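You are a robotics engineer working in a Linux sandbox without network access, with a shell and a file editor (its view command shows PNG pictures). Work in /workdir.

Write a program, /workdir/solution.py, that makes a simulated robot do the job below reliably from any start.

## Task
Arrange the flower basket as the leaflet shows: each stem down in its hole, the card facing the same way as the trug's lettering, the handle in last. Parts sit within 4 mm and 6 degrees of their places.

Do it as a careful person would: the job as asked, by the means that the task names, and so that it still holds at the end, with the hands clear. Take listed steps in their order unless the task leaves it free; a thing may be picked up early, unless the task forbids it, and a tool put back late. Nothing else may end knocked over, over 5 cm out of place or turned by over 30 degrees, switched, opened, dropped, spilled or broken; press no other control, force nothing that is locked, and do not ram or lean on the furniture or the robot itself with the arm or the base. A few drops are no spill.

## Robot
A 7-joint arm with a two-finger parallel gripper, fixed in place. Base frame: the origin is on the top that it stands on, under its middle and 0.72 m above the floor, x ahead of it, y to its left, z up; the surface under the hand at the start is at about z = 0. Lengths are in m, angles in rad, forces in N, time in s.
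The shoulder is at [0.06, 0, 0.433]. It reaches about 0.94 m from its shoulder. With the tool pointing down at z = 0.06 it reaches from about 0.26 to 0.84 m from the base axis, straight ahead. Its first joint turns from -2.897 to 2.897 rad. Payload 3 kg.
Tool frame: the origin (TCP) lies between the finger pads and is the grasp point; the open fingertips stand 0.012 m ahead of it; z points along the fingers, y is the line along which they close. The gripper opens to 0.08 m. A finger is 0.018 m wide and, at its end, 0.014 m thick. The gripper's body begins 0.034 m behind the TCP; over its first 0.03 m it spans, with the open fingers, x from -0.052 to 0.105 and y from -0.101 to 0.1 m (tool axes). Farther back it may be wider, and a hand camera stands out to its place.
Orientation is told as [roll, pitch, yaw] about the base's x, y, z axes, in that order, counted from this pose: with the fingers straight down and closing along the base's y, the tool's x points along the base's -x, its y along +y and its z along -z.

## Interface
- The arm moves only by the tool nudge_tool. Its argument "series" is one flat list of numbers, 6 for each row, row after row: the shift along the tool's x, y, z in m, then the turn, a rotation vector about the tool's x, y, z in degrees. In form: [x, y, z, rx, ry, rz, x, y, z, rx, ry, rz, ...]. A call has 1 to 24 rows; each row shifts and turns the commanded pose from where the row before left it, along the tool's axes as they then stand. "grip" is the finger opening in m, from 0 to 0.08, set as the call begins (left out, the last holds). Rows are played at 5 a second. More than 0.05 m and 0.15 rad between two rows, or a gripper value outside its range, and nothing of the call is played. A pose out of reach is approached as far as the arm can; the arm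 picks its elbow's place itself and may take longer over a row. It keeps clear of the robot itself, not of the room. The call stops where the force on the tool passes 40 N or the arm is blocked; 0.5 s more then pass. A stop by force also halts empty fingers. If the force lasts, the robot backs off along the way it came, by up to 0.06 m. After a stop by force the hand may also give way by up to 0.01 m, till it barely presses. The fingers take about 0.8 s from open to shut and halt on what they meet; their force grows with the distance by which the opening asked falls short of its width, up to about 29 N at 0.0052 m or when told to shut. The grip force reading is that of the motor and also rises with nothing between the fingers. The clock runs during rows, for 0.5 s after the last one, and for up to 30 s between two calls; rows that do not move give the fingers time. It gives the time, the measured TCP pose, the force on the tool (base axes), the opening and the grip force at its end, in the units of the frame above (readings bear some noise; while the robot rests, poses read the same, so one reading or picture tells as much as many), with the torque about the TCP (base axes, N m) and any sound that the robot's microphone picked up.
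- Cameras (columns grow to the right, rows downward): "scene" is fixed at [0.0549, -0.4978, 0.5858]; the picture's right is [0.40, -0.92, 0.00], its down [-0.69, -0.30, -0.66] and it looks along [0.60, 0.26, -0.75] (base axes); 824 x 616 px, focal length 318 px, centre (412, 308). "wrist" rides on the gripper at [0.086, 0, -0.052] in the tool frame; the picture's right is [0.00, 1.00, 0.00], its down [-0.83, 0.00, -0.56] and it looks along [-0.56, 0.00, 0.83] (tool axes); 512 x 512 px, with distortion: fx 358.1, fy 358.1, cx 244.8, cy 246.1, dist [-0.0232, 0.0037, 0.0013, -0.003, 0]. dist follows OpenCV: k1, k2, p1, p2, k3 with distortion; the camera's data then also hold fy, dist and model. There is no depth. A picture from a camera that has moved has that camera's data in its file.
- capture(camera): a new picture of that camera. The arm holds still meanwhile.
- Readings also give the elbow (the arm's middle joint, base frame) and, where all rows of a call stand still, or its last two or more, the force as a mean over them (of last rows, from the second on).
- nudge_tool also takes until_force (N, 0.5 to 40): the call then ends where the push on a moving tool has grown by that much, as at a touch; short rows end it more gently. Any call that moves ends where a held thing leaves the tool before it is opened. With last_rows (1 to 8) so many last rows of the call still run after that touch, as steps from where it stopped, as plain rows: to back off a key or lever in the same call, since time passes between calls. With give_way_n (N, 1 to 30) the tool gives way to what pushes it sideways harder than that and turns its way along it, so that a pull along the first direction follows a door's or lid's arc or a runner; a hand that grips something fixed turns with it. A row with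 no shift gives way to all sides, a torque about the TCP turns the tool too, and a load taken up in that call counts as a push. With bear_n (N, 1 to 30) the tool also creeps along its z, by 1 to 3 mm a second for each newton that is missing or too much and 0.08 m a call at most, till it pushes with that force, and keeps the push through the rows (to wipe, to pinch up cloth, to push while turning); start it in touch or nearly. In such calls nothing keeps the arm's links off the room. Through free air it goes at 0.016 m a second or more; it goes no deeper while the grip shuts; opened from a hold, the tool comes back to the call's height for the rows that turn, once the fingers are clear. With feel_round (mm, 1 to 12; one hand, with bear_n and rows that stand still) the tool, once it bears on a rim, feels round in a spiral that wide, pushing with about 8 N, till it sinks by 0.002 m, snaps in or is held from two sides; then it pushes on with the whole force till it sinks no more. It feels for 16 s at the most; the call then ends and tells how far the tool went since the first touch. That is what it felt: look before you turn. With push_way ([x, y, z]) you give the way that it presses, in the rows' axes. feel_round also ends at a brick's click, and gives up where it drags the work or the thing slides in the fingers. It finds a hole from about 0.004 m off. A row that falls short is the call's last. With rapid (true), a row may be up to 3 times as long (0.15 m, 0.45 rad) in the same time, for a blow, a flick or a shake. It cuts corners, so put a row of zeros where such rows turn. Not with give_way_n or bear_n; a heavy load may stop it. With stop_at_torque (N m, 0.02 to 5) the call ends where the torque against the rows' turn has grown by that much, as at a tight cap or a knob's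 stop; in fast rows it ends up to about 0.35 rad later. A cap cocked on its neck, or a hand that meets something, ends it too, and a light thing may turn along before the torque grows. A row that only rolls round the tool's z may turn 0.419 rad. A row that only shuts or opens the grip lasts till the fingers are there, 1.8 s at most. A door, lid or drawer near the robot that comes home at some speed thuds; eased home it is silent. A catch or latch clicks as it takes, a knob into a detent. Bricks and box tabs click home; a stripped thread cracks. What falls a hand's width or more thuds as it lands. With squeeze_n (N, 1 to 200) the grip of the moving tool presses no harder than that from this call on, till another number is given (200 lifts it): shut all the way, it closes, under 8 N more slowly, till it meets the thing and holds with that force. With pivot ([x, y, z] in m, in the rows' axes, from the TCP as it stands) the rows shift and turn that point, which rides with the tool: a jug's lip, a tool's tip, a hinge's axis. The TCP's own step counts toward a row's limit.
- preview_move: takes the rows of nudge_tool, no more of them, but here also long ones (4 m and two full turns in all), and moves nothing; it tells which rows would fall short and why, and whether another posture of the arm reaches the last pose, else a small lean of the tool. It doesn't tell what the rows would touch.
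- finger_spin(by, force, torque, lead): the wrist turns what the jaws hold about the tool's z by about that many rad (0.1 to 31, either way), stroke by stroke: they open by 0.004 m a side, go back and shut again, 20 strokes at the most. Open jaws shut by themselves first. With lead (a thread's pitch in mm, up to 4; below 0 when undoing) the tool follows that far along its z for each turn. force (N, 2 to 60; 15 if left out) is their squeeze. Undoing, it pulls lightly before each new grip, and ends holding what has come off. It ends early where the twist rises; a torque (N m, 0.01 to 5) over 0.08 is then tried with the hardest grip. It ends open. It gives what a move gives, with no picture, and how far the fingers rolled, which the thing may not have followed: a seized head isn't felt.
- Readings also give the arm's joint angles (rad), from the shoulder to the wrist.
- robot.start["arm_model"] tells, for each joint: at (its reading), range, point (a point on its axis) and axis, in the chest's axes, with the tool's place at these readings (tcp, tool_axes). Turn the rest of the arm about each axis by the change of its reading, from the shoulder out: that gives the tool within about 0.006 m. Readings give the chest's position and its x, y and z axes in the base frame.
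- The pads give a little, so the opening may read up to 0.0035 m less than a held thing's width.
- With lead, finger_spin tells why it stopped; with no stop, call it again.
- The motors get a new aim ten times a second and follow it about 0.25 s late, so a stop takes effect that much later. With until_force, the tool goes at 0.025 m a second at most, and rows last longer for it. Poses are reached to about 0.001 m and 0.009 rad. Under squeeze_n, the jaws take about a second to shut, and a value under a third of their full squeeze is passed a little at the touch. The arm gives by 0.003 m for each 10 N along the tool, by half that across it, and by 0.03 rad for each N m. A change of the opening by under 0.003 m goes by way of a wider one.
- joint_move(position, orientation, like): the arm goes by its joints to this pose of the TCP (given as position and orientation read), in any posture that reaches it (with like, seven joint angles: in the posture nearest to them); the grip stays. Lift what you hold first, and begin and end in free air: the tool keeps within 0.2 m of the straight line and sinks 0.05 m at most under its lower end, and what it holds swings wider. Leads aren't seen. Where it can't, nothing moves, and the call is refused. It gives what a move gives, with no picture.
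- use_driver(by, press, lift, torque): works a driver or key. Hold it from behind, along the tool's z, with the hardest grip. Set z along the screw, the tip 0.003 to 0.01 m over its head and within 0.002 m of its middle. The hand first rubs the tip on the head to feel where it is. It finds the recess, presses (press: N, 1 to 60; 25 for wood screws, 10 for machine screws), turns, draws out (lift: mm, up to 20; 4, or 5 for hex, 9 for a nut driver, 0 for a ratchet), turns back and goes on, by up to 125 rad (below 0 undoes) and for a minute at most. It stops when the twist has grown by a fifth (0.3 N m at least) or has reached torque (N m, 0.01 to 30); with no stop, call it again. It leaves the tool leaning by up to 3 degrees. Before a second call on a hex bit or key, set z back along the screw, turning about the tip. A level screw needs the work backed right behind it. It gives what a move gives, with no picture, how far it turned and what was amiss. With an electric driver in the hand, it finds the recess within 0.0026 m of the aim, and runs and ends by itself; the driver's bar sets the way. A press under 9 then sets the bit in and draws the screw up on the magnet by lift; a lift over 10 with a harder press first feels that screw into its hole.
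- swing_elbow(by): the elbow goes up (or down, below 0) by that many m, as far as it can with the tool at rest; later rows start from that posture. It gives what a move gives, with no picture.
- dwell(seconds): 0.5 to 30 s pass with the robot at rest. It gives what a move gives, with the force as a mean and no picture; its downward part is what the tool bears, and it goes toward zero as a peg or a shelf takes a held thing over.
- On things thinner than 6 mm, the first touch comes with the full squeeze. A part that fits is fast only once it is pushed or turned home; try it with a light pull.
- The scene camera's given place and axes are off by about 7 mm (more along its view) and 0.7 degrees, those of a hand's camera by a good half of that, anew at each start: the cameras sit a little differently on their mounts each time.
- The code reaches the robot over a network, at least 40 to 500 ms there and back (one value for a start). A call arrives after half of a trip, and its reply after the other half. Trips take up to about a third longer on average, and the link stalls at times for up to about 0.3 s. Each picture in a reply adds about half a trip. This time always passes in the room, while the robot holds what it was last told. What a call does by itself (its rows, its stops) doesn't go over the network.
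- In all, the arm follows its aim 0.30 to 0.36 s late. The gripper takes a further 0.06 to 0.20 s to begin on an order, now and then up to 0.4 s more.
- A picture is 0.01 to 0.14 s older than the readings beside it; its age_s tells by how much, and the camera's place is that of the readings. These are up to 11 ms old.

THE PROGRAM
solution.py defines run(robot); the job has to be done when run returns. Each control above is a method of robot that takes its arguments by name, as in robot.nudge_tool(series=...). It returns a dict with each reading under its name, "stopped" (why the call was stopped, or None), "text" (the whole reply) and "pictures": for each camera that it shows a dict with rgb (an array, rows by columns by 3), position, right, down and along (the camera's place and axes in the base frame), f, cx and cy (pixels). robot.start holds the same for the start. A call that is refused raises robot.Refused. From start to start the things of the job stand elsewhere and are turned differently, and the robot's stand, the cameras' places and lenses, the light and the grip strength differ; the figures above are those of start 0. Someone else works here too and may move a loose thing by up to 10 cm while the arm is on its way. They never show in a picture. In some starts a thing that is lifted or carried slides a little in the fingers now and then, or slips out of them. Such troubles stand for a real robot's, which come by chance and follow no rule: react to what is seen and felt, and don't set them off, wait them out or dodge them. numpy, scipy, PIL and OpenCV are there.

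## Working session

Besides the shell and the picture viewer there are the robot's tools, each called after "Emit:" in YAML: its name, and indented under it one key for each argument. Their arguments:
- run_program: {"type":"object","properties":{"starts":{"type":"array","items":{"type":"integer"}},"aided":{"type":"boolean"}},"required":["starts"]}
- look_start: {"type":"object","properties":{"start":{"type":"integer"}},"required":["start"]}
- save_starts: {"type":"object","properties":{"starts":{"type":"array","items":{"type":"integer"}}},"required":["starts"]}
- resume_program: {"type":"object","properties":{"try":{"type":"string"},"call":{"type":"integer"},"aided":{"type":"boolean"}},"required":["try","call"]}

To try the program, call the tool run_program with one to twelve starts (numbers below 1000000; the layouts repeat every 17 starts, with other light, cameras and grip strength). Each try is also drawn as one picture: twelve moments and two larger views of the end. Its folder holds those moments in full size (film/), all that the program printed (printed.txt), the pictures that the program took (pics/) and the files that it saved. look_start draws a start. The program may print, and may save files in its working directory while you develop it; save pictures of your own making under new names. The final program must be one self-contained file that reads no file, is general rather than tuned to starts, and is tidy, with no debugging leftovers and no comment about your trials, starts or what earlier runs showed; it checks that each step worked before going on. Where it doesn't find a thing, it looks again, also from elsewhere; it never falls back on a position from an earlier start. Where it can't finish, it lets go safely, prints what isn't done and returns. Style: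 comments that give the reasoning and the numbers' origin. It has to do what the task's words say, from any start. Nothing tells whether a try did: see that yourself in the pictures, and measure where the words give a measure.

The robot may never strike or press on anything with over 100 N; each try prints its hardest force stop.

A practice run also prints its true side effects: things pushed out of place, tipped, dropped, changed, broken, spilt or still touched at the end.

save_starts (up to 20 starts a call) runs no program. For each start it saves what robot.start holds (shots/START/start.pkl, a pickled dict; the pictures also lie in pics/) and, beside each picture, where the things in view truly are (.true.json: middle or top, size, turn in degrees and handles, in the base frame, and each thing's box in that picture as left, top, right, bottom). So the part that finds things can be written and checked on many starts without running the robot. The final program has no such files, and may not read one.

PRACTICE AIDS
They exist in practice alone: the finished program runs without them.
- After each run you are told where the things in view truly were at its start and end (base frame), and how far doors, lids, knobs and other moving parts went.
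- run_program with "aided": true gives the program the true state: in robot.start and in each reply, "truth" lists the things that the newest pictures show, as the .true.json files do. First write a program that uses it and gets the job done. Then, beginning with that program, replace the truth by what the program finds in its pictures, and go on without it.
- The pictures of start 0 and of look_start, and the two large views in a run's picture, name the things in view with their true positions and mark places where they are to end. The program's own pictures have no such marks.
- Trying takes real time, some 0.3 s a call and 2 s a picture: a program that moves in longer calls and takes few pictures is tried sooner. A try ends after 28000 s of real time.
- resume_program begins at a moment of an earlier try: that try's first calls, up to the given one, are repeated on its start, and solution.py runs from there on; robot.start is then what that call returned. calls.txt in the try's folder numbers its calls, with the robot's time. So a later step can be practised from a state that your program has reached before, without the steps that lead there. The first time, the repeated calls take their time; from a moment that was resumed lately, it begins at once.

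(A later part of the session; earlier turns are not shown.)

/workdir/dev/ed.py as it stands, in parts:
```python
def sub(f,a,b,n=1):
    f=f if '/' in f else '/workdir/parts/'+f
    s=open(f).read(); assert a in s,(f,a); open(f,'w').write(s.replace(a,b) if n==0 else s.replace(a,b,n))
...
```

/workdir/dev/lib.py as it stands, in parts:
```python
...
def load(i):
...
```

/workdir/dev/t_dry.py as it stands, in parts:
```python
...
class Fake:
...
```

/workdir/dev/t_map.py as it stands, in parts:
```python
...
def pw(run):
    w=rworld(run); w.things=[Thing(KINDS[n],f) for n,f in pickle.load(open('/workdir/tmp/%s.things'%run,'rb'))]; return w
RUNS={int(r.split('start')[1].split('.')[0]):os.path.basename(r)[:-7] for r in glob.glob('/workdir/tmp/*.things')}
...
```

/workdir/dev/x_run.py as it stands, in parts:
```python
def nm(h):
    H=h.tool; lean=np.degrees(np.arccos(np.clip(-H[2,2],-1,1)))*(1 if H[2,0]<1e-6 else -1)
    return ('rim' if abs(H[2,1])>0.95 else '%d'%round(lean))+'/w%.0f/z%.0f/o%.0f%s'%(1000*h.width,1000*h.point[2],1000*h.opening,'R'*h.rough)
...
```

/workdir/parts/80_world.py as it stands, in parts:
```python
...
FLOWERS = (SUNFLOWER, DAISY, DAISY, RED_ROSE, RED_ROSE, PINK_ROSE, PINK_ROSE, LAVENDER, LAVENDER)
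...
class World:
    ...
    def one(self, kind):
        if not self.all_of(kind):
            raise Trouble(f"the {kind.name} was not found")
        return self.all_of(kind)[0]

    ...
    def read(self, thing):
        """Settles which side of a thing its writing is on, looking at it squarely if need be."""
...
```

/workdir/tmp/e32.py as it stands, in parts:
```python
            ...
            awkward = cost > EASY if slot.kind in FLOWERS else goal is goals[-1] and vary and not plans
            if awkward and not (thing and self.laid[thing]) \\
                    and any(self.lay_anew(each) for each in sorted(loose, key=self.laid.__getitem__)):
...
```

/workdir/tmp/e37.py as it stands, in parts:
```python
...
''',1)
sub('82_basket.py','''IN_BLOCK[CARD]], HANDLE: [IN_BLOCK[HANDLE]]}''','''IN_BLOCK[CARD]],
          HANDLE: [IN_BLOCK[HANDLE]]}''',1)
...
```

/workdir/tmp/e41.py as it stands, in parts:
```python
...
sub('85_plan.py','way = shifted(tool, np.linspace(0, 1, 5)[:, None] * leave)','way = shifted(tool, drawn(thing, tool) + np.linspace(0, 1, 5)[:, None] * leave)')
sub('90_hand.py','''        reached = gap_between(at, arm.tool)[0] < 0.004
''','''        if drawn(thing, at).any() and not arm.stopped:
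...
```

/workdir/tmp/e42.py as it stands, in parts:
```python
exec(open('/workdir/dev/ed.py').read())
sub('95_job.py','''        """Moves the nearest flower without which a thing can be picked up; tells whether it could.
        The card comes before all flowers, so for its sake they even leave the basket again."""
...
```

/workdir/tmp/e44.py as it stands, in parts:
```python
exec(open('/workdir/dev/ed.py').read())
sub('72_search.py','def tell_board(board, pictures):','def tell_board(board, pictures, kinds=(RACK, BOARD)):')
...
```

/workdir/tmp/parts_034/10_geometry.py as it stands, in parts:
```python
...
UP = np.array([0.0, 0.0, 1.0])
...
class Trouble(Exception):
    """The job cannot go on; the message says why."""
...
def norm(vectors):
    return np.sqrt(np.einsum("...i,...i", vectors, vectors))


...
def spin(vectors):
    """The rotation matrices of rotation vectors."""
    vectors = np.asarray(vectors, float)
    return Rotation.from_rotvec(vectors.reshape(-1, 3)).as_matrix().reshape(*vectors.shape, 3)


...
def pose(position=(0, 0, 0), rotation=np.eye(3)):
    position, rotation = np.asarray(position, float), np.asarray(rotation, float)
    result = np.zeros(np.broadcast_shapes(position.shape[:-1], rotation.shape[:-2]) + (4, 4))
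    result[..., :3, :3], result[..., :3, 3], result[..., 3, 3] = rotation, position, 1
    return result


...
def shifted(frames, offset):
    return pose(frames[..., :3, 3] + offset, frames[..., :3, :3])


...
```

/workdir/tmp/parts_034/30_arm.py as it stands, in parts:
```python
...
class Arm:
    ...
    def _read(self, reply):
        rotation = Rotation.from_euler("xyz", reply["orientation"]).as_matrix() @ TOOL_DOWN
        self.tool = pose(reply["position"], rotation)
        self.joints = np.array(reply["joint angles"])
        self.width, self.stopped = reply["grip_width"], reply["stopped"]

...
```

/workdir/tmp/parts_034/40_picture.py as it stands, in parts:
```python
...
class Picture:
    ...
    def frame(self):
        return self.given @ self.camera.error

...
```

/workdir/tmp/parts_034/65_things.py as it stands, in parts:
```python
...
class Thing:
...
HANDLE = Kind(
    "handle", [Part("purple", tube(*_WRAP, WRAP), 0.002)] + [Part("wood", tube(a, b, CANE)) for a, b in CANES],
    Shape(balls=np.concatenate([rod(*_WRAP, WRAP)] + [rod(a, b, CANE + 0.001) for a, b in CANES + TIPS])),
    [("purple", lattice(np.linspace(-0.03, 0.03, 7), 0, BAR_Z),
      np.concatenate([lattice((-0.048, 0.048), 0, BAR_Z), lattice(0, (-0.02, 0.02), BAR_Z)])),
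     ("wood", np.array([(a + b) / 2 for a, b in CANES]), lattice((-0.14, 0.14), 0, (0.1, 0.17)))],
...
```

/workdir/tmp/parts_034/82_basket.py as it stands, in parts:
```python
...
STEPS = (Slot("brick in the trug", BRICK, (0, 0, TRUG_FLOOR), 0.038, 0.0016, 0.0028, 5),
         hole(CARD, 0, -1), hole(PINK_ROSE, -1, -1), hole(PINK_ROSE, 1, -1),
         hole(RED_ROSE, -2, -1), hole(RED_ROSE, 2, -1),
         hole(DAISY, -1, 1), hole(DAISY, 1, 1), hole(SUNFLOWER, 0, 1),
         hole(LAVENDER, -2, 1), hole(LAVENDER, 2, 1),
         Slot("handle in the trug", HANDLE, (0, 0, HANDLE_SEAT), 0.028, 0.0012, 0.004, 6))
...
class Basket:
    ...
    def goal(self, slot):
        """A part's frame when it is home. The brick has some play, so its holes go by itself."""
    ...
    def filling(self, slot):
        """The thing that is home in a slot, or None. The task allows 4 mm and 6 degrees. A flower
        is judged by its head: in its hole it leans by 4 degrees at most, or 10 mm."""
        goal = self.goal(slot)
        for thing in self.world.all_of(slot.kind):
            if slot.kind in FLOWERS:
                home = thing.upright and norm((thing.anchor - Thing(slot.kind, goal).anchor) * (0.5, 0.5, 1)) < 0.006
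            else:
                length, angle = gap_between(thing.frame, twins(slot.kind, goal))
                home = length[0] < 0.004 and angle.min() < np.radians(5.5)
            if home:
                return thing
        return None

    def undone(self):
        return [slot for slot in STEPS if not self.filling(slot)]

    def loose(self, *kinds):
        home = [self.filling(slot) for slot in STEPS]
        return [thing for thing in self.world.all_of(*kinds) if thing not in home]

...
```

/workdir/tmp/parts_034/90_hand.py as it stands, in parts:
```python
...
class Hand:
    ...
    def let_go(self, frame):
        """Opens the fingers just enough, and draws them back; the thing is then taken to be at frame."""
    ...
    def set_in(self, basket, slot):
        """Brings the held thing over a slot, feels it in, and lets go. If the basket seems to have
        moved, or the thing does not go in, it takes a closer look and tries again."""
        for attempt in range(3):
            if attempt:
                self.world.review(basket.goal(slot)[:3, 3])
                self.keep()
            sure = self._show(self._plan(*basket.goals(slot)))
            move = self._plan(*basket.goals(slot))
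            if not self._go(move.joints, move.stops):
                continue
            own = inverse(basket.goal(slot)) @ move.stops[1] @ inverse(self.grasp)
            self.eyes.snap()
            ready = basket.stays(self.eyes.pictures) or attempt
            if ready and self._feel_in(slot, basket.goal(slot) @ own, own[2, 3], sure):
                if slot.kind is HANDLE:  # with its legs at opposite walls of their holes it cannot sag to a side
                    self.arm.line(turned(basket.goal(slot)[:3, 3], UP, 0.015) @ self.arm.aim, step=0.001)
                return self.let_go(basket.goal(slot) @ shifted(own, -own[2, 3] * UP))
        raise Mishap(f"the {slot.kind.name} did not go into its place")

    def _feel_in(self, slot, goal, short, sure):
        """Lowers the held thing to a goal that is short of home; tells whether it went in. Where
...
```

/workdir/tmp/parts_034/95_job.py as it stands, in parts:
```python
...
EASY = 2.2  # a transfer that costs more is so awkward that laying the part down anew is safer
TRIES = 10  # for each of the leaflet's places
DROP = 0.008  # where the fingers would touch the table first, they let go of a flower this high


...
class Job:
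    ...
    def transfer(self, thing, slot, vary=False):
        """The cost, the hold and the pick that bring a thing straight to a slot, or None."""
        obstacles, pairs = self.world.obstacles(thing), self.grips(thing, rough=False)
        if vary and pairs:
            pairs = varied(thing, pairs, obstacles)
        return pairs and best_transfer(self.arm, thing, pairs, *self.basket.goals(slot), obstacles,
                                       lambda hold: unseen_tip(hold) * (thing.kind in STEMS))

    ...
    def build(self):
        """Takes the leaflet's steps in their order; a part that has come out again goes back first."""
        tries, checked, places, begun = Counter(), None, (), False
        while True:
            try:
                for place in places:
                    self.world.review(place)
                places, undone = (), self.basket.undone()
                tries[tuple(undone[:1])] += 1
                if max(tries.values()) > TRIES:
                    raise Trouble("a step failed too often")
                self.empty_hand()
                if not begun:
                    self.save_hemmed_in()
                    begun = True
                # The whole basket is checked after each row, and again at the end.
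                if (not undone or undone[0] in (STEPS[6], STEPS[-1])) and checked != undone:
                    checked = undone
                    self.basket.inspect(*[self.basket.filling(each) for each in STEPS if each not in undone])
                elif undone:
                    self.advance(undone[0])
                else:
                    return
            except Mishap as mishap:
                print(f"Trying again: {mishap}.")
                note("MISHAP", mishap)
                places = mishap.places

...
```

```bash
cd /workdir; grep -nE "PLAN|LAY ANEW|MISHAP|gauge <lav|felt <lav|above <lav" runs/034_start117/log.txt | tail -32 | cut -c1-250; for r in runs/034_* runs/033_*; do grep -E " PLAN lav" $r/log.txt | awk -v r=${r: -3} '{printf "%s %s %s | ", r, $11, $(NF-1)}'; echo; done
```

```text
317:[423|675|82] LAY ANEW <pink rose [0.477 0.682 0.01 ] z[0.21 0.95 0.24]> rim/w26/z59/o42R 3.84
329:[450|720|86] PLAN pink rose in hole 4 of the front row 0.623 <pink rose [0.06  0.469 0.01 ] z[-0.79  0.57  0.24]> 45/w30/z63/o46 False
350:[475|762|89] PLAN red rose in hole 1 of the front row 0.27 <red rose [0.217 0.72  0.029] z[0.47 0.45 0.76]> 45/w30/z63/o46 False
397:[522|836|94] PLAN red rose in hole 5 of the front row 1.74 <red rose [0.171 0.515 0.014] z[1.   0.08 0.05]> -75/w30/z63/o46 False
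436:[581|924|99] PLAN daisy in hole 2 of the back row 0.427 <daisy [0.157 0.62  0.012] z[-0.61  0.77  0.19]> 45/w40/z102/o56 False
456:[609|972|100] PLAN daisy in hole 4 of the back row inf None None False
457:[609|972|101] LAY ANEW <daisy [0.235 0.218 0.012] z[0.02 0.98 0.19]> 79/w4/z72/o21 2.25
468:[618|992|102] MISHAP the fingers did not get the daisy
488:[632|1006|104] PLAN daisy in hole 4 of the back row inf None None False
489:[632|1006|105] LAY ANEW <daisy [0.237 0.218 0.012] z[0.05 0.98 0.19]> rim/w13/z102/o29R 2.4
509:[664|1062|110] PLAN daisy in hole 4 of the back row 0.361 <daisy [0.113 0.57  0.012] z[-0.43  0.88  0.19]> 45/w40/z102/o56 False
530:[692|1111|111] PLAN sunflower in hole 3 of the back row inf None None False
531:[692|1111|112] LAY ANEW <sunflower [0.272 0.75  0.019] z[-0.14  0.98  0.13]> -105/w54/z136/o70R 2.08
541:[714|1153|116] PLAN sunflower in hole 3 of the back row 0.239 <sunflower [0.119 0.463 0.015] z[-0.85  0.49  0.19]> 35/w54/z136/o70 False
565:[747|1205|120] PLAN lavender in hole 1 of the back row 1.89 <lavender [0.088 0.731 0.01 ] z[-0.86 -0.5  -0.01]> -90/w14/z118/o30 False
573:[760|1233|122] gauge <lavender [0.35  0.466 0.175] z[ 0. -0.  1.]> <lavender [0.35  0.466 0.17 ] z[ 0.   -0.01  1.  ]> [-4.4  0.2 -0. ] [-0.  -0.2 -0.1] 0.0083
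601:[778|1255|124] gauge <lavender [0.245 0.44  0.18 ] z[ 0. -0.  1.]> <lavender [0.245 0.44  0.18 ] z[ 0.   -0.01  1.  ]> [-0.8  0.  -0. ] [ 0.  -0.1  0. ] 0.0083
605:[788|1268|125] above <lavender [0.324 0.44  0.148] z[ 0. -0.  1.]>
607:[791|1276|125] felt <lavender [0.323 0.44  0.11 ] z[ 0. -0.  1.]> [-1.3 -1.2] depth 32.5 of 0.028 True True
612:[799|1288|126] PLAN lavender in hole 5 of the back row 2.82 <lavender [0.041 0.342 0.008] z[-0.06  1.   -0.03]> -75/w14/z118/o30 False
621:[821|1321|128] gauge <lavender [0.21  0.279 0.231] z[-0.  0.  1.]> <lavender [0.21  0.279 0.231] z[ 0.01 -0.    1.  ]> [-0.4  0.1  0.1] [ 0.  -0.7  0.1] 0.0079
627:[825|1325|128] felt <lavender [0.328 0.279 0.172] z[-0. -0.  1.]> [2.6 0. ] depth -29.4 of 0.021 False True
653:[855|1365|132] gauge <lavender [0.342 0.265 0.208] z[ 0. -0.  1.]> <lavender [0.342 0.264 0.208] z[0. 0. 1.]> [-0.   0.1  0. ] [-0.1 -0.  -0.4] 0.0077
659:[859|1368|132] felt <lavender [0.327 0.281 0.172] z[ 0. -0.  1.]> [1.4 0.9] depth -29.8 of 0.021 False True
685:[880|1396|136] gauge <lavender [0.198 0.407 0.264] z[-0. -0.  1.]> <lavender [0.198 0.407 0.264] z[-0.   -0.01  1.  ]> [ 0.   0.1 -0. ] [0.1 0.  0.2] 0.0079
690:[888|1406|136] above <lavender [0.324 0.279 0.147] z[-0.  0.  1.]>
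692:[890|1411|136] felt <lavender [0.324 0.279 0.136] z[-0. -0.  1.]> [ 0.3 -0.5] depth 6.63 of 0.021 False True
693:[896|1418|136] above <lavender [0.321 0.28  0.145] z[0. 0. 1.]>
694:[898|1424|136] felt <lavender [0.322 0.28  0.123] z[ 0. -0.  1.]> [-2.6  0.4] depth 19.6 of 0.021 False False
700:[910|1442|137] MISHAP the lavender is not in its place
782:[1015|1605|158] MISHAP no lavender was found
863:[1101|1724|178] MISHAP no lavender was found
114 0.501 20/w14/z118/o30 | 114 0.684 20/w14/z118/o30 | 
115 0.698 20/w14/z118/o30 | 115 2.52 -90/w14/z118/o30 | 115 2.73 -90/w14/z118/o30 | 115 2.52 -90/w14/z118/o30 | 
116 0.101 20/w14/z118/o30 | 116 1.66 20/w14/z118/o30 | 
117 1.89 -90/w14/z118/o30 | 117 2.82 -75/w14/z118/o30 | 

120 0.789 20/w14/z118/o30 | 120 2.12 75/w14/z118/o30 | 
121 0.181 20/w14/z118/o30 | 121 0.709 20/w14/z118/o30 | 
122 0.135 0/w14/z118/o30 | 122 0.0427 0/w14/z118/o30 | 
123 0.21 0/w14/z118/o30 | 123 0.121 20/w14/z118/o30 | 
124 0.154 20/w14/z118/o30 | 124 0.252 -20/w14/z118/o30 | 
125 0.145 20/w14/z118/o30 | 125 0.788 20/w14/z118/o30 | 
126 0.576 20/w14/z118/o30 | 126 0.143 0/w14/z118/o30 | 
102 0.178 -20/w14/z118/o30 | 102 0.201 -20/w14/z118/o30 | 
107 0.155 20/w14/z118/o30 | 107 0.241 -20/w14/z118/o30 | 
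111 0.119 20/w14/z118/o30 | 111 0.843 20/w14/z118/o30 | 
112 0.149 20/w14/z118/o30 | 112 0.19 20/w14/z118/o30 | 
118 2.27 -90/w14/z118/o30 | 118 2.71 -90/w14/z118/o30 | 
```

```bash
cd /workdir; ls runs/034_start123; for r in runs/034_* runs/033_*; do echo -n "${r: -3} "; grep -E "stays <handle \[" $r/log.txt | tail -1 | cut -c1-200; done; grep -n "class Mishap" -B8 -A12 parts/*.py | cut -c1-160; sed -n 120,138p parts/30_arm.py
```

```text
calls.txt
end.pkl
film
film.png
log.txt
pics
printed.txt
solution.py
world.pkl
114 [843|1274|144] stays <handle [0.329 0.038 0.123] z[0. 0. 1.]> <handle [0.329 0.038 0.123] z[0. 0. 1.]> 2 0.575 0.962 True
115 [921|1805|170] stays <handle [0.32  0.183 0.123] z[-0.01  0.    1.  ]> <handle [0.321 0.183 0.122] z[-0.  0.  1.]> 2 0.626 0.981 True
116 [684|1165|235] stays <handle [ 0.362 -0.02   0.123] z[ 0. -0.  1.]> <handle [ 0.361 -0.02   0.122] z[-0.  0.  1.]> 2 0.717 0.97 True
117 119 120 [842|1715|173] stays <handle [0.361 0.001 0.123] z[-0.02 -0.02  1.  ]> <handle [0.361 0.001 0.123] z[-0.02 -0.02  1.  ]> 2 0.705 0.974 True
121 [782|1290|148] stays <handle [0.329 0.142 0.123] z[0. 0. 1.]> <handle [0.329 0.143 0.123] z[0. 0. 1.]> 2 0.54 0.97 True
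122 [766|1440|124] stays <handle [0.225 0.384 0.123] z[0.   0.01 1.  ]> <handle [0.225 0.383 0.123] z[ 0. -0.  1.]> 2 0.688 0.983 True
123 [737|1139|124] stays <handle [ 0.558 -0.086  0.123] z[0.03 0.02 1.  ]> <handle [ 0.558 -0.086  0.123] z[0.04 0.03 1.  ]> 2 0.674 0.994 True
124 [729|1166|114] stays <handle [0.12  0.366 0.123] z[0. 0. 1.]> <handle [0.12  0.366 0.123] z[0.   0.01 1.  ]> 2 0.674 0.962 True
125 [774|1261|142] stays <handle [ 0.388 -0.034  0.123] z[0. 0. 1.]> <handle [ 0.388 -0.033  0.123] z[0. 0. 1.]> 2 0.791 0.983 True
126 [879|1344|142] stays <handle [0.388 0.151 0.123] z[-0.03  0.01  1.  ]> <handle [0.388 0.151 0.123] z[-0.03  0.    1.  ]> 2 0.74 0.977 True
102 [765|1251|147] stays <handle [ 0.238 -0.426  0.123] z[-0.   -0.01  1.  ]> <handle [ 0.238 -0.426  0.123] z[-0. -0.  1.]> 2 0.847 0.983 True
107 [700|1313|152] stays <handle [0.12  0.366 0.123] z[ 0. -0.  1.]> <handle [0.12  0.366 0.123] z[ 0. -0.  1.]> 2 0.622 0.971 True
111 [1124|1868|380] stays <handle [ 0.238 -0.316  0.109] z[-0.  0.  1.]> <handle [ 0.239 -0.318  0.109] z[ 0.01 -0.01  1.  ]> 1 0.22 1 True
112 [711|1293|153] stays <handle [0.502 0.268 0.123] z[ 0.   -0.01  1.  ]> <handle [0.503 0.268 0.123] z[ 0.   -0.01  1.  ]> 2 0.672 0.971 True
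118 [801|1385|193] stays <handle [0.319 0.356 0.123] z[ 0.01 -0.    1.  ]> <handle [0.319 0.357 0.123] z[ 0.02 -0.    1.  ]> 2 0.743 0.99 True
parts/10_geometry.py-6-UP = np.array([0.0, 0.0, 1.0])
parts/10_geometry.py-7-TOOL_DOWN = np.diag([-1.0, 1.0, -1.0])  # the tool's axes at roll = pitch = yaw = 0
parts/10_geometry.py-8-
parts/10_geometry.py-9-
parts/10_geometry.py-10-class Trouble(Exception):
parts/10_geometry.py-11-    """The job cannot go on; the message says why."""
parts/10_geometry.py-12-
parts/10_geometry.py-13-
parts/10_geometry.py:14:class Mishap(Exception):
parts/10_geometry.py-15-    """A step went wrong but may be tried again, after a fresh look at some places."""
parts/10_geometry.py-16-
parts/10_geometry.py-17-    def __init__(self, message, *places):
parts/10_geometry.py-18-        super().__init__(message)
parts/10_geometry.py-19-        self.places = places
parts/10_geometry.py-20-
parts/10_geometry.py-21-
parts/10_geometry.py-22-def norm(vectors):
parts/10_geometry.py-23-    return np.sqrt(np.einsum("...i,...i", vectors, vectors))
parts/10_geometry.py-24-
parts/10_geometry.py-25-
parts/10_geometry.py-26-def unit(vectors):
            after, good = self.solve(joints, tool[None], 3)
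            if not good[0] or np.abs(after - joints).max() > 0.45:
                return None
            joints = after
            result.append(joints[0])
        return np.array(result)


class Arm:
    """The robot, with its last readings and the pose that it was last told."""

    def __init__(self, robot):
        self.robot, self.chain = robot, Chain(robot.start)
        self.load = NO_BALLS  # what the hand holds, in the tool's axes
        self.refused = np.zeros((0, 7))  # the postures between which the robot would not swing
        self.chance = np.random.default_rng(0)
        self._read(robot.start)
        self.aim, self.opening = self.tool, self.width
```

```bash
cd /workdir; export OMP_NUM_THREADS=1; cat > tmp/e45.py <<'EOF'
exec(open('/workdir/dev/ed.py').read())
sub('30_arm.py','self.width, self.stopped = reply["grip_width"], reply["stopped"]','self.width, self.stopped, self.time = reply["grip_width"], reply["stopped"], reply["time"]')
sub('95_job.py','''TRIES = 10  # for each of the leaflet's places
''','''TRIES = 10  # for each of the leaflet's places
PATIENCE = 3000  # s: over twice what twelve transfers and the looking between them take
''')
sub('95_job.py','''                if max(tries.values()) > TRIES:
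                    raise Trouble("a step failed too often")
''','''                if max(tries.values()) > TRIES or self.arm.time > PATIENCE:
                    raise Trouble("too many steps failed")
''')
sub('95_job.py','if awkward and not (thing and self.laid[thing]) \\','if awkward and self.laid[thing] < 2 \\')
sub('82_basket.py','''                home = length[0] < 0.004 and angle.min() < np.radians(5.5)
''','''                # The handle can lean so far in its holes that its middle is out of place.
                sway = norm(thing.middle - Thing(slot.kind, goal).middle) * (slot.kind is HANDLE)
                home = max(length[0], sway) < 0.004 and angle.min() < np.radians(5.5)
''')
sub('90_hand.py','''                return self.let_go(basket.goal(slot) @ shifted(own, -own[2, 3] * UP))
''','''                return self.let_go(basket.goal(slot) @ shifted(own, -own[2, 3] * UP))
            if ready and not sure and slot.kind in FLOWERS:
                break  # it may have turned in the fingers unseen, so it is better taken anew
''')
EOF
python3 tmp/e45.py; sed -n 200,340p parts/85_plan.py; cat tmp/f4.py | head -40; cat dev/t_dry.py | head -60
```

```text
            hold, steps = hold._replace(cost=hold.cost + 6 * norm((frames[0] @ hold.tool)[:2, 2])), 3 * rough
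        for angle in 0.38 * np.arange(-steps, steps + 1):
            wider = (0.022 if hold.width < 0.025 else 0.008) * min(np.tan(abs(angle)), 1)
            own = hold._replace(opening=round(hold.opening + wider, 3), cost=hold.cost + 1.5 * abs(angle))
            tools = turned(point, UP, angle) @ frames @ hold.tool
            for frame, tool in zip(*(each[workable(tools, -0.004)] for each in (frames, tools))):
                found.append((own if thin or not angle else own._replace(tool=inverse(frame) @ tool, rough=True), tool))
        if thing.kind is CARD and thing.upright and not thin:
            tipped = turned(thing.frame[:3, 3] + HOLE_DEPTH / 2 * UP, thing.frame[:3, 1], (-0.07, 0.07))
            tools = tipped @ thing.frame @ hold.tool
            found += [(hold._replace(cost=hold.cost + 1, squeeze=GENTLE), tool) for tool in tools[workable(tools)]]
        for angle in (-0.26, 0.26, -0.52, 0.52) * (thing.kind is BRICK and hold.rough):
            tipped = shifted(turned(point, thing.frame[:3, 0], angle), (0.012 - 0.027 * abs(angle)) * UP)
            tools = tipped @ frames @ hold.tool
            found += [(hold._replace(cost=hold.cost + 15 * angle ** 2, squeeze=2 * GENTLE), tool) for tool in tools]
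    return found


def drawn(thing, tool):
    """The brick's foot swings out as the fingers tip it, so they first draw it that far the other way."""
    return -0.05 * tool[2, 1] * tool[:3, 1] * (1, 1, 0) * (thing.kind is BRICK and abs(tool[2, 1]) > 0.15)


def varied(thing, pairs, obstacles):
    """For a thing in a tight corner: holds that lie between the listed ones, by small random
    changes to those that come nearest to fitting."""
    chance, found = np.random.default_rng(0), []
    tools, openings = np.array([tool for _, tool in pairs]), [hold.opening for hold, _ in pairs]
    gaps = narrowest([tools], openings, obstacles, -1)
    for index in np.argsort([0.003 * hold.cost for hold, _ in pairs] - gaps)[:60]:
        hold, tool = pairs[index]
        is_flower, point = thing.kind in FLOWERS, carry(thing.frame, hold.point)
        for lean, roll, swing, side, depth in chance.uniform(-1, 1, (40, 5)):
            change = turned(carry(inverse(hold.tool), hold.point), (0, 1, 0), 0.13 * lean) \
                @ pose((0.005 * side, 0, 0.002 * depth))
            swung = turned(point, UP, 0.15 * swing * is_flower) \
                @ turned(point, thing.frame[:3, 2], 0.13 * roll * is_flower)
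            found.append((hold._replace(tool=hold.tool @ change, cost=hold.cost + 0.2), swung @ tool @ change))
    return found


def off_centre(pairs):
    """For a thing that lies on the table: rough holds with the hand to one side and wider open. As
    the fingers shut, one of them sweeps the thing to the middle; it must not pass over it."""
    found = []
    for (hold, tool), aside in itertools.product(pairs, (-0.02, -0.01, 0.01, 0.02)):
        if hold.opening + 2 * abs(aside) <= OPEN and abs(aside * tool[2, 1]) < 0.003:
            own = hold._replace(opening=round(hold.opening + 2 * abs(aside), 3), cost=hold.cost + 30 * abs(aside))
            found.append((own, shifted(tool, aside * tool[:3, 1] * (1, 1, 0))))
    return found


def approaches(thing, tools, openings, obstacles):
    """For each pose the direction that the open hand best comes from, and a cost. That is along
    the fingers if it can be; their gap is a slot, so it may also be aslant."""
    itself, costs, comes = Obstacles([thing.shape()]), np.full(len(tools), np.inf), np.zeros((len(tools), 3))
    own = np.flatnonzero(workable(tools))
    own = own[narrowest([tools[own]], openings[own], obstacles) > 0]
    for direction in -np.concatenate([cone(0), cone(0.5, count=8), cone(1.1, count=2)]):
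        slant = 0.5 * np.arccos(-direction[2])
        left = own[costs[own] > slant + 0.3]
        come = tools[left, :3, :3] @ direction
        ways = [shifted(tools[left], by * come) for by in (BACK_OFF, 0.021, 0, 0.007, 0.04, 0.014, 0.029)]
        cost = tightness(narrowest(ways, openings[left], obstacles)) + slant
        clear = np.flatnonzero(cost < costs[left])
        clear = clear[narrowest([way[clear] for way in ways], openings[left[clear]], itself, -0.001) > -0.001]
        costs[left[clear]], comes[left[clear]] = cost[clear], come[clear]
    return comes, costs


def picks(arm, thing, pairs, obstacles, extra=lambda hold: 0):
    """Yields holds with the Move that picks a thing up in them; extra gives each a further cost."""
    holds, tools = [hold for hold, _ in pairs], np.reshape([tool for _, tool in pairs], (-1, 4, 4))
    comes, costs = approaches(thing, tools, np.array([hold.opening for hold in holds]), obstacles)
    costs += 1.5 * np.abs(tools[:, 2, 1]) * (not thing.upright)  # best with both fingers equally low
    for index in np.flatnonzero(np.isfinite(costs)):
        costs[index] += holds[index].cost + extra(holds[index])
    touching = min(obstacles.load_gap(thing.frame[None], thing.balls(thing.frame))[0], 0)

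    def stops_of(index):
        """What stands in a hole leaves straight up, by 5 mm more than the hole is deep; anything
        else may also leave as the hand came. It may not run into more than it touches now."""
        tool, hold = tools[index], holds[index]
        load = Thing(thing.kind, inverse(hold.tool)).balls(np.eye(4))
        in_hole = thing.upright and thing.kind is not BRICK
        for leave in [0.033 * UP] if in_hole else [0.04 * UP, BACK_OFF * comes[index]]:
            way = shifted(tool, drawn(thing, tool) + np.linspace(0, 1, 5)[:, None] * leave)
            if leave[2] > 0.01 and obstacles.hand_gap(way, hand_boxes(hold.width)).min() > 0 \
                    and obstacles.load_gap(way, load).min() > touching - 0.003:
                return ([shifted(tool, BACK_OFF * comes[index]), tool, way[-1]],
                        arm.holding(hold.opening, NO_BALLS), arm.holding(hold.width, load))
        return None, None, None

    for index, move in moves(arm, tools, costs, stops_of, obstacles, 480):
        yield holds[index], move


def setting(goals, grasp, width, obstacles):
    """The tool's poses that bring a thing held at grasp to each of some goals, and their costs."""
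    tools = goals @ grasp
    costs, own = np.full(len(tools), np.inf), workable(tools)
    if width < 0.005:  # a head that drops on fingers that held its stem is dragged along by them
        own &= (goals[:, 2, 2] < 0.7) | (goals[:, 2, 3] < goals[:, 2, 3].min(initial=1) + 0.001)
    ways = [backed(tools[own], by) for by in (0, 0.015, 0.04)] + [shifted(tools[own], up * UP) for up in (0.02, HOVER)]
    costs[own] = tightness(narrowest(ways, min(width + RELEASE, OPEN), obstacles))
    return tools, costs


def best_setting(arm, kind, goals, costs, grasp, width, obstacles):
    """The Move that sets a thing held at grasp at the best of some goals, or None."""
    tools, tight = setting(goals, grasp, width, obstacles)
    arms = arm.holding(width, Thing(kind, np.eye(4)).balls(grasp)), arm.holding(width + RELEASE, NO_BALLS)

    def stops_of(index):
        return [shifted(tools[index], HOVER * UP), tools[index], backed(tools[index], 0.04)], *arms

    return next((move for _, move in moves(arm, tools, costs + tight, stops_of, obstacles, 120)), None)


def best_transfer(arm, thing, pairs, goals, costs, obstacles, extra):
    """The cost, the hold and the pick that serve best to bring a thing to one of some goals, or
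    None. Of the first three holds that work at both ends it takes the cheapest."""
    rough, settings, found = {}, {}, []

    def at_goal(hold):
        key = hold.tool.tobytes()
        if key not in rough:
            rough[key] = (costs + setting(goals, hold.tool, hold.width, obstacles)[1]).min()
        return rough[key] + extra(hold)

    for hold, pick in itertools.islice(picks(arm, thing, pairs, obstacles, at_goal), 40):
        key = hold.tool.tobytes()
        if key not in settings:
            settings[key] = best_setting(arm, thing.kind, goals, costs, hold.tool, hold.width, obstacles)
            if settings[key]:
                found.append((pick.cost - rough[key] + settings[key].cost, hold, pick))
        if len(found) > 2 or found and pick.cost > found[0][0] + 0.3:
            break
    return min(found, key=lambda each: each[0], default=None)
exec(open('/workdir/tmp/f1.py').read())
exec(open('/workdir/dev/x_run.py').read().split('def _key')[0])
def why(w,th,tool,op):
    m,h,r=hand_boxes(op); out=[]
    for n,s in [('stand',STAND),('table',slab(0)),('walls',w.walls)]+[(t.kind.name,t.shape()) for t in w.things if t is not th]:
        ob=Obstacles([s]); g=[ob.hand_gap(tool[None],(m[i:i+1],h[i:i+1],r[i:i+1]))[0] for i in range(len(m))]
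        if min(g)<0.008: out.append('%s/p%d %.1f'%(n,np.argmin(g),1000*min(g)))
    return out
if 'f4' in sys.argv[0]:
  w=pw(RUNS[6]); job=job_of(w); th=w.one(CARD); arm=w.arm; w.one(BRICK).frame=job.basket.goal(STEPS[0]); ob=w.obstacles(th)
  pairs=job.grips(th,False); tools=np.array([t for _,t in pairs]); op=np.array([h.opening for h,_ in pairs])
  g=narrowest([tools],op,ob,-1); J,c=arm.reachable(tools,ob); comes,ac=approaches(th,tools,op,ob)
  JJ,good=arm.chain.postures(tools,arm.joints)
  for i in np.argsort(-g)[:45]:
    bg=arm.body_gap(JJ[i][good[i]],ob).max() if good[i].any() else None
    print(nm(pairs[i][0]),tools[i][:3,2].round(2),'gap %.1f'%(1000*g[i]),'cost %.1f'%c[i],'appr %.1f'%ac[i],bg and round(1000*bg),why(w,th,tools[i],op[i]))
# kinematic dry run: no pictures, no contacts
exec(open('/workdir/dev/t_map.py').read())
import traceback
exec(open('/workdir/dev/x_run.py').read().split('def _key')[0])
RNG=np.random.default_rng(1)
class Fake:
    class Refused(Exception): pass
    def __init__(s,k):
        s.start=start_of(k); s.chain=Chain(s.start); s.q=np.array(s.start['joint angles']); s.w=0.08; s.t=0; s.calls=0; s.pics=0
        a=Arm(s); s.T=a.tool; s.q=s.chain.solve(s.q[None],s.T[None],10)[0][0]; d=s.start['pictures']['wrist']; s.d=d
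        s.mount=inverse(s.T)@pose(d['position'],np.column_stack([d['right'],d['down'],d['along']])); s.expect=0.01
    def out(s,stopped=None):
        s.calls+=1
        return {'position':s.T[:3,3],'orientation':Rotation.from_matrix(s.T[:3,:3]@TOOL_DOWN).as_euler('xyz'),'joint angles':s.q,'grip_width':s.w,'wrist_force':[0,0,0],'stopped':stopped}
    def nudge_tool(s,series,grip=None,**k):
        R=np.reshape(series,(-1,6)); assert 1<=len(R)<=24 and norm(R[:,:3]).max()<=0.05 and np.radians(norm(R[:,3:])).max()<=0.15
        if grip is not None: s.w=grip if grip>0 else s.expect
        s.t+=0.8
        for r in R:
            T=s.T@pose(r[:3],spin(np.radians(r[3:]))); q,ok=s.chain.solve(s.q[None],T[None],8); s.t+=max(0.2,norm(r[:3])/0.025*('until_force' in k))
            if not ok[0]: print('   SHORT',T[:3,3]); return s.out('short')
            s.T,s.q=T,q[0]
        return s.out()
    def preview_move(s,series): return {}
    def joint_move(s,position,orientation,like):
        if '-r' in sys.argv and (max(s.q[3],like[3])>2.62 or min(s.T[2,3],position[2])<0.12 or RNG.random()<0.05): print('   REFUSE',s.q.round(2),np.round(like,2)); raise s.Refused('x')
        s.T=pose(position,Rotation.from_euler('xyz',orientation).as_matrix()@TOOL_DOWN); s.t+=1.5+np.abs(s.q-like).max()*1.3; s.q=np.array(like); return s.out()
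    def capture(s,camera):
        F=s.T@s.mount; s.pics+=1; s.t+=0.3
        return {'pictures':{'wrist':dict(s.d,position=F[:3,3],right=F[:3,0],down=F[:3,1],along=F[:3,2])}}
V='-v' in sys.argv
def note(*w):
    if V or w[0] in('LAY ANEW','MISHAP','no route'): print('  [%.0f|%.0f]'%(R.t,time.process_time()-T0),*[('<%s %s>'%(x.kind.name,x.anchor.round(3)) if isinstance(x,Thing) else '%.3g'%x if isinstance(x,float) else x) for x in w],flush=True)
World.stays=lambda s,t,p:True
tell_front=lambda *a:True
World.confirm=lambda s,t:bool(s.near_views(t))
Hand._gauge=lambda s,*p:bool(s.eyes.snap())
_pick=Hand.pick
def pick(s,thing,hold,move): R.expect=hold.width*0.8; return _pick(s,thing,hold,move)
Hand.pick=pick
if __name__=='__main__' and 't_dry' in sys.argv[0]:
  for k in [a for a in sys.argv[1:] if a[0]!='-']:
    w=pw(RUNS[int(k)]); R=Fake(int(k)); T0=time.process_time(); job=Job(R); job.world.things=w.things; job.world.walls=w.walls; job.world.unseen=0.08
    print('LAYOUT',k)
    try: job.build()
    except Exception: traceback.print_exc()
    print('END',k,'undone',len(job.basket.undone()),'t %.0f cpu %.0f calls %d pics %d'%(R.t,time.process_time()-T0,R.calls,R.pics),flush=True)
```

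```bash
cd /workdir; export OMP_NUM_THREADS=1; sed -i "s/return {'position':s.T\[:3,3\],/return {'time':s.t,'position':s.T[:3,3],/" dev/t_dry.py; grep -n '"time"\|.time.\]' dev/x_log.py dev/x_run.py | head -3
cat > tmp/h4.py <<'EOF'
import sys; ks=sys.argv[1:]; sys.argv=['x']
exec(open('/workdir/dev/t_dry.py').read())
for k in ks:
    w=pw(RUNS[int(k)]); R=Fake(int(k)); T0=time.process_time(); job=Job(R); job.world.things=w.things; job.world.walls=w.walls; job.world.unseen=0.08
    for slot in STEPS: job.basket.loose(slot.kind)[0].frame=job.basket.goal(slot)
    h=job.world.one(HANDLE); h.frame=h.frame@pose(rotation=spin((0.04,0.03,0)))
    n=len(job.basket.undone()); p=job.transfer(h,STEPS[-1]) or job.transfer(h,STEPS[-1],True)
    print(k,n,p and (round(p[0],2),nm(p[1])),flush=True)
EOF
(python3 -W ignore tmp/h4.py 0 1 2 3 4 5 6 7 8 & python3 -W ignore tmp/h4.py 9 10 11 12 13 14 15 16; wait); (timeout 200 python3 -W ignore dev/t_dry.py 15 & timeout 200 python3 -W ignore dev/t_dry.py 13; wait)
```

```text
0 1 (np.float64(0.05), '45/w14/z195/o40')
9 1 (np.float64(0.1), '45/w14/z195/o40')
1 1 (np.float64(0.07), '45/w14/z195/o40')
10 1 (np.float64(0.12), '45/w14/z195/o40')
2 1 (np.float64(0.08), '45/w14/z195/o40')
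11 1 (np.float64(0.12), '45/w14/z195/o40')
3 1 (np.float64(0.06), '45/w14/z195/o40')
12 1 (np.float64(0.08), '45/w14/z195/o40')
4 1 (np.float64(0.09), '45/w14/z195/o40')
13 1 (np.float64(0.07), '45/w14/z195/o40')
5 1 (np.float64(0.08), '45/w14/z195/o40')
6 1 (np.float64(0.12), '45/w14/z195/o40')
7 1 (np.float64(0.39), '45/w14/z195/o40')
8 1 (np.float64(0.12), '45/w14/z195/o40')
LAYOUT 13
  [96|21] LAY ANEW <pink rose [0.449 0.328 0.015]> 97/w30/z63/o46R 2.87
  [193|28] LAY ANEW <pink rose [0.375 0.532 0.023]> 105/w4/z14/o20R 0.974
  [269|35] LAY ANEW <red rose [0.213 0.618 0.015]> -90/w4/z14/o20R 0.696
  [357|42] LAY ANEW <red rose [0.447 0.433 0.015]> rim/w26/z59/o42R 3.59
  [504|54] LAY ANEW <daisy [0.234 0.657 0.02 ]> 76/w40/z102/o56R 1.74
END 13 undone 0 t 830 cpu 102 calls 387 pics 80
Traceback (most recent call last):
  File "/workdir/tmp/h4.py", line 4, in <module>
    w=pw(RUNS[int(k)]); R=Fake(int(k)); T0=time.process_time(); job=Job(R); job.world.things=w.things; job.world.walls=w.walls; job.world.unseen=0.08
         ~~~~^^^^^^^^
KeyError: 14
Traceback (most recent call last):
  File "/workdir/dev/t_dry.py", line 43, in <module>
    w=pw(RUNS[int(k)]); R=Fake(int(k)); T0=time.process_time(); job=Job(R); job.world.things=w.things; job.world.walls=w.walls; job.world.unseen=0.08
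         ~~~~^^^^^^^^
KeyError: 15
```

```bash
cd /workdir; python3 dev/final.py; grep -n "note(\|nm(\|pickle\|open(" solution.py | head; python3 -W ignore -c "
import solution, pickle
s=pickle.load(open('shots/0/start.pkl','rb')); print(s['time'])"; grep -c "time" runs/034_start126/calls.txt; grep -n "time" dev/x_log.py | head -5; cp solution.py tmp/solution_035.py
```

```text
3036 lines; long: []
0.0
0
4:import pickle as _pickle, time as _time, traceback as _tb
23:    print('[%d|%.0f|%.0f]'%(_S['calls'],_S['t'],_time.process_time()),*map(f,words),file=_LOG,flush=True)
27:        _S['t']=o.get('time',_S['t']) or _S['t']
35:            if _S['t']>_S['cap'] or _time.process_time()>1500: _S['cap']+=40; raise Trouble('dev cap')
```

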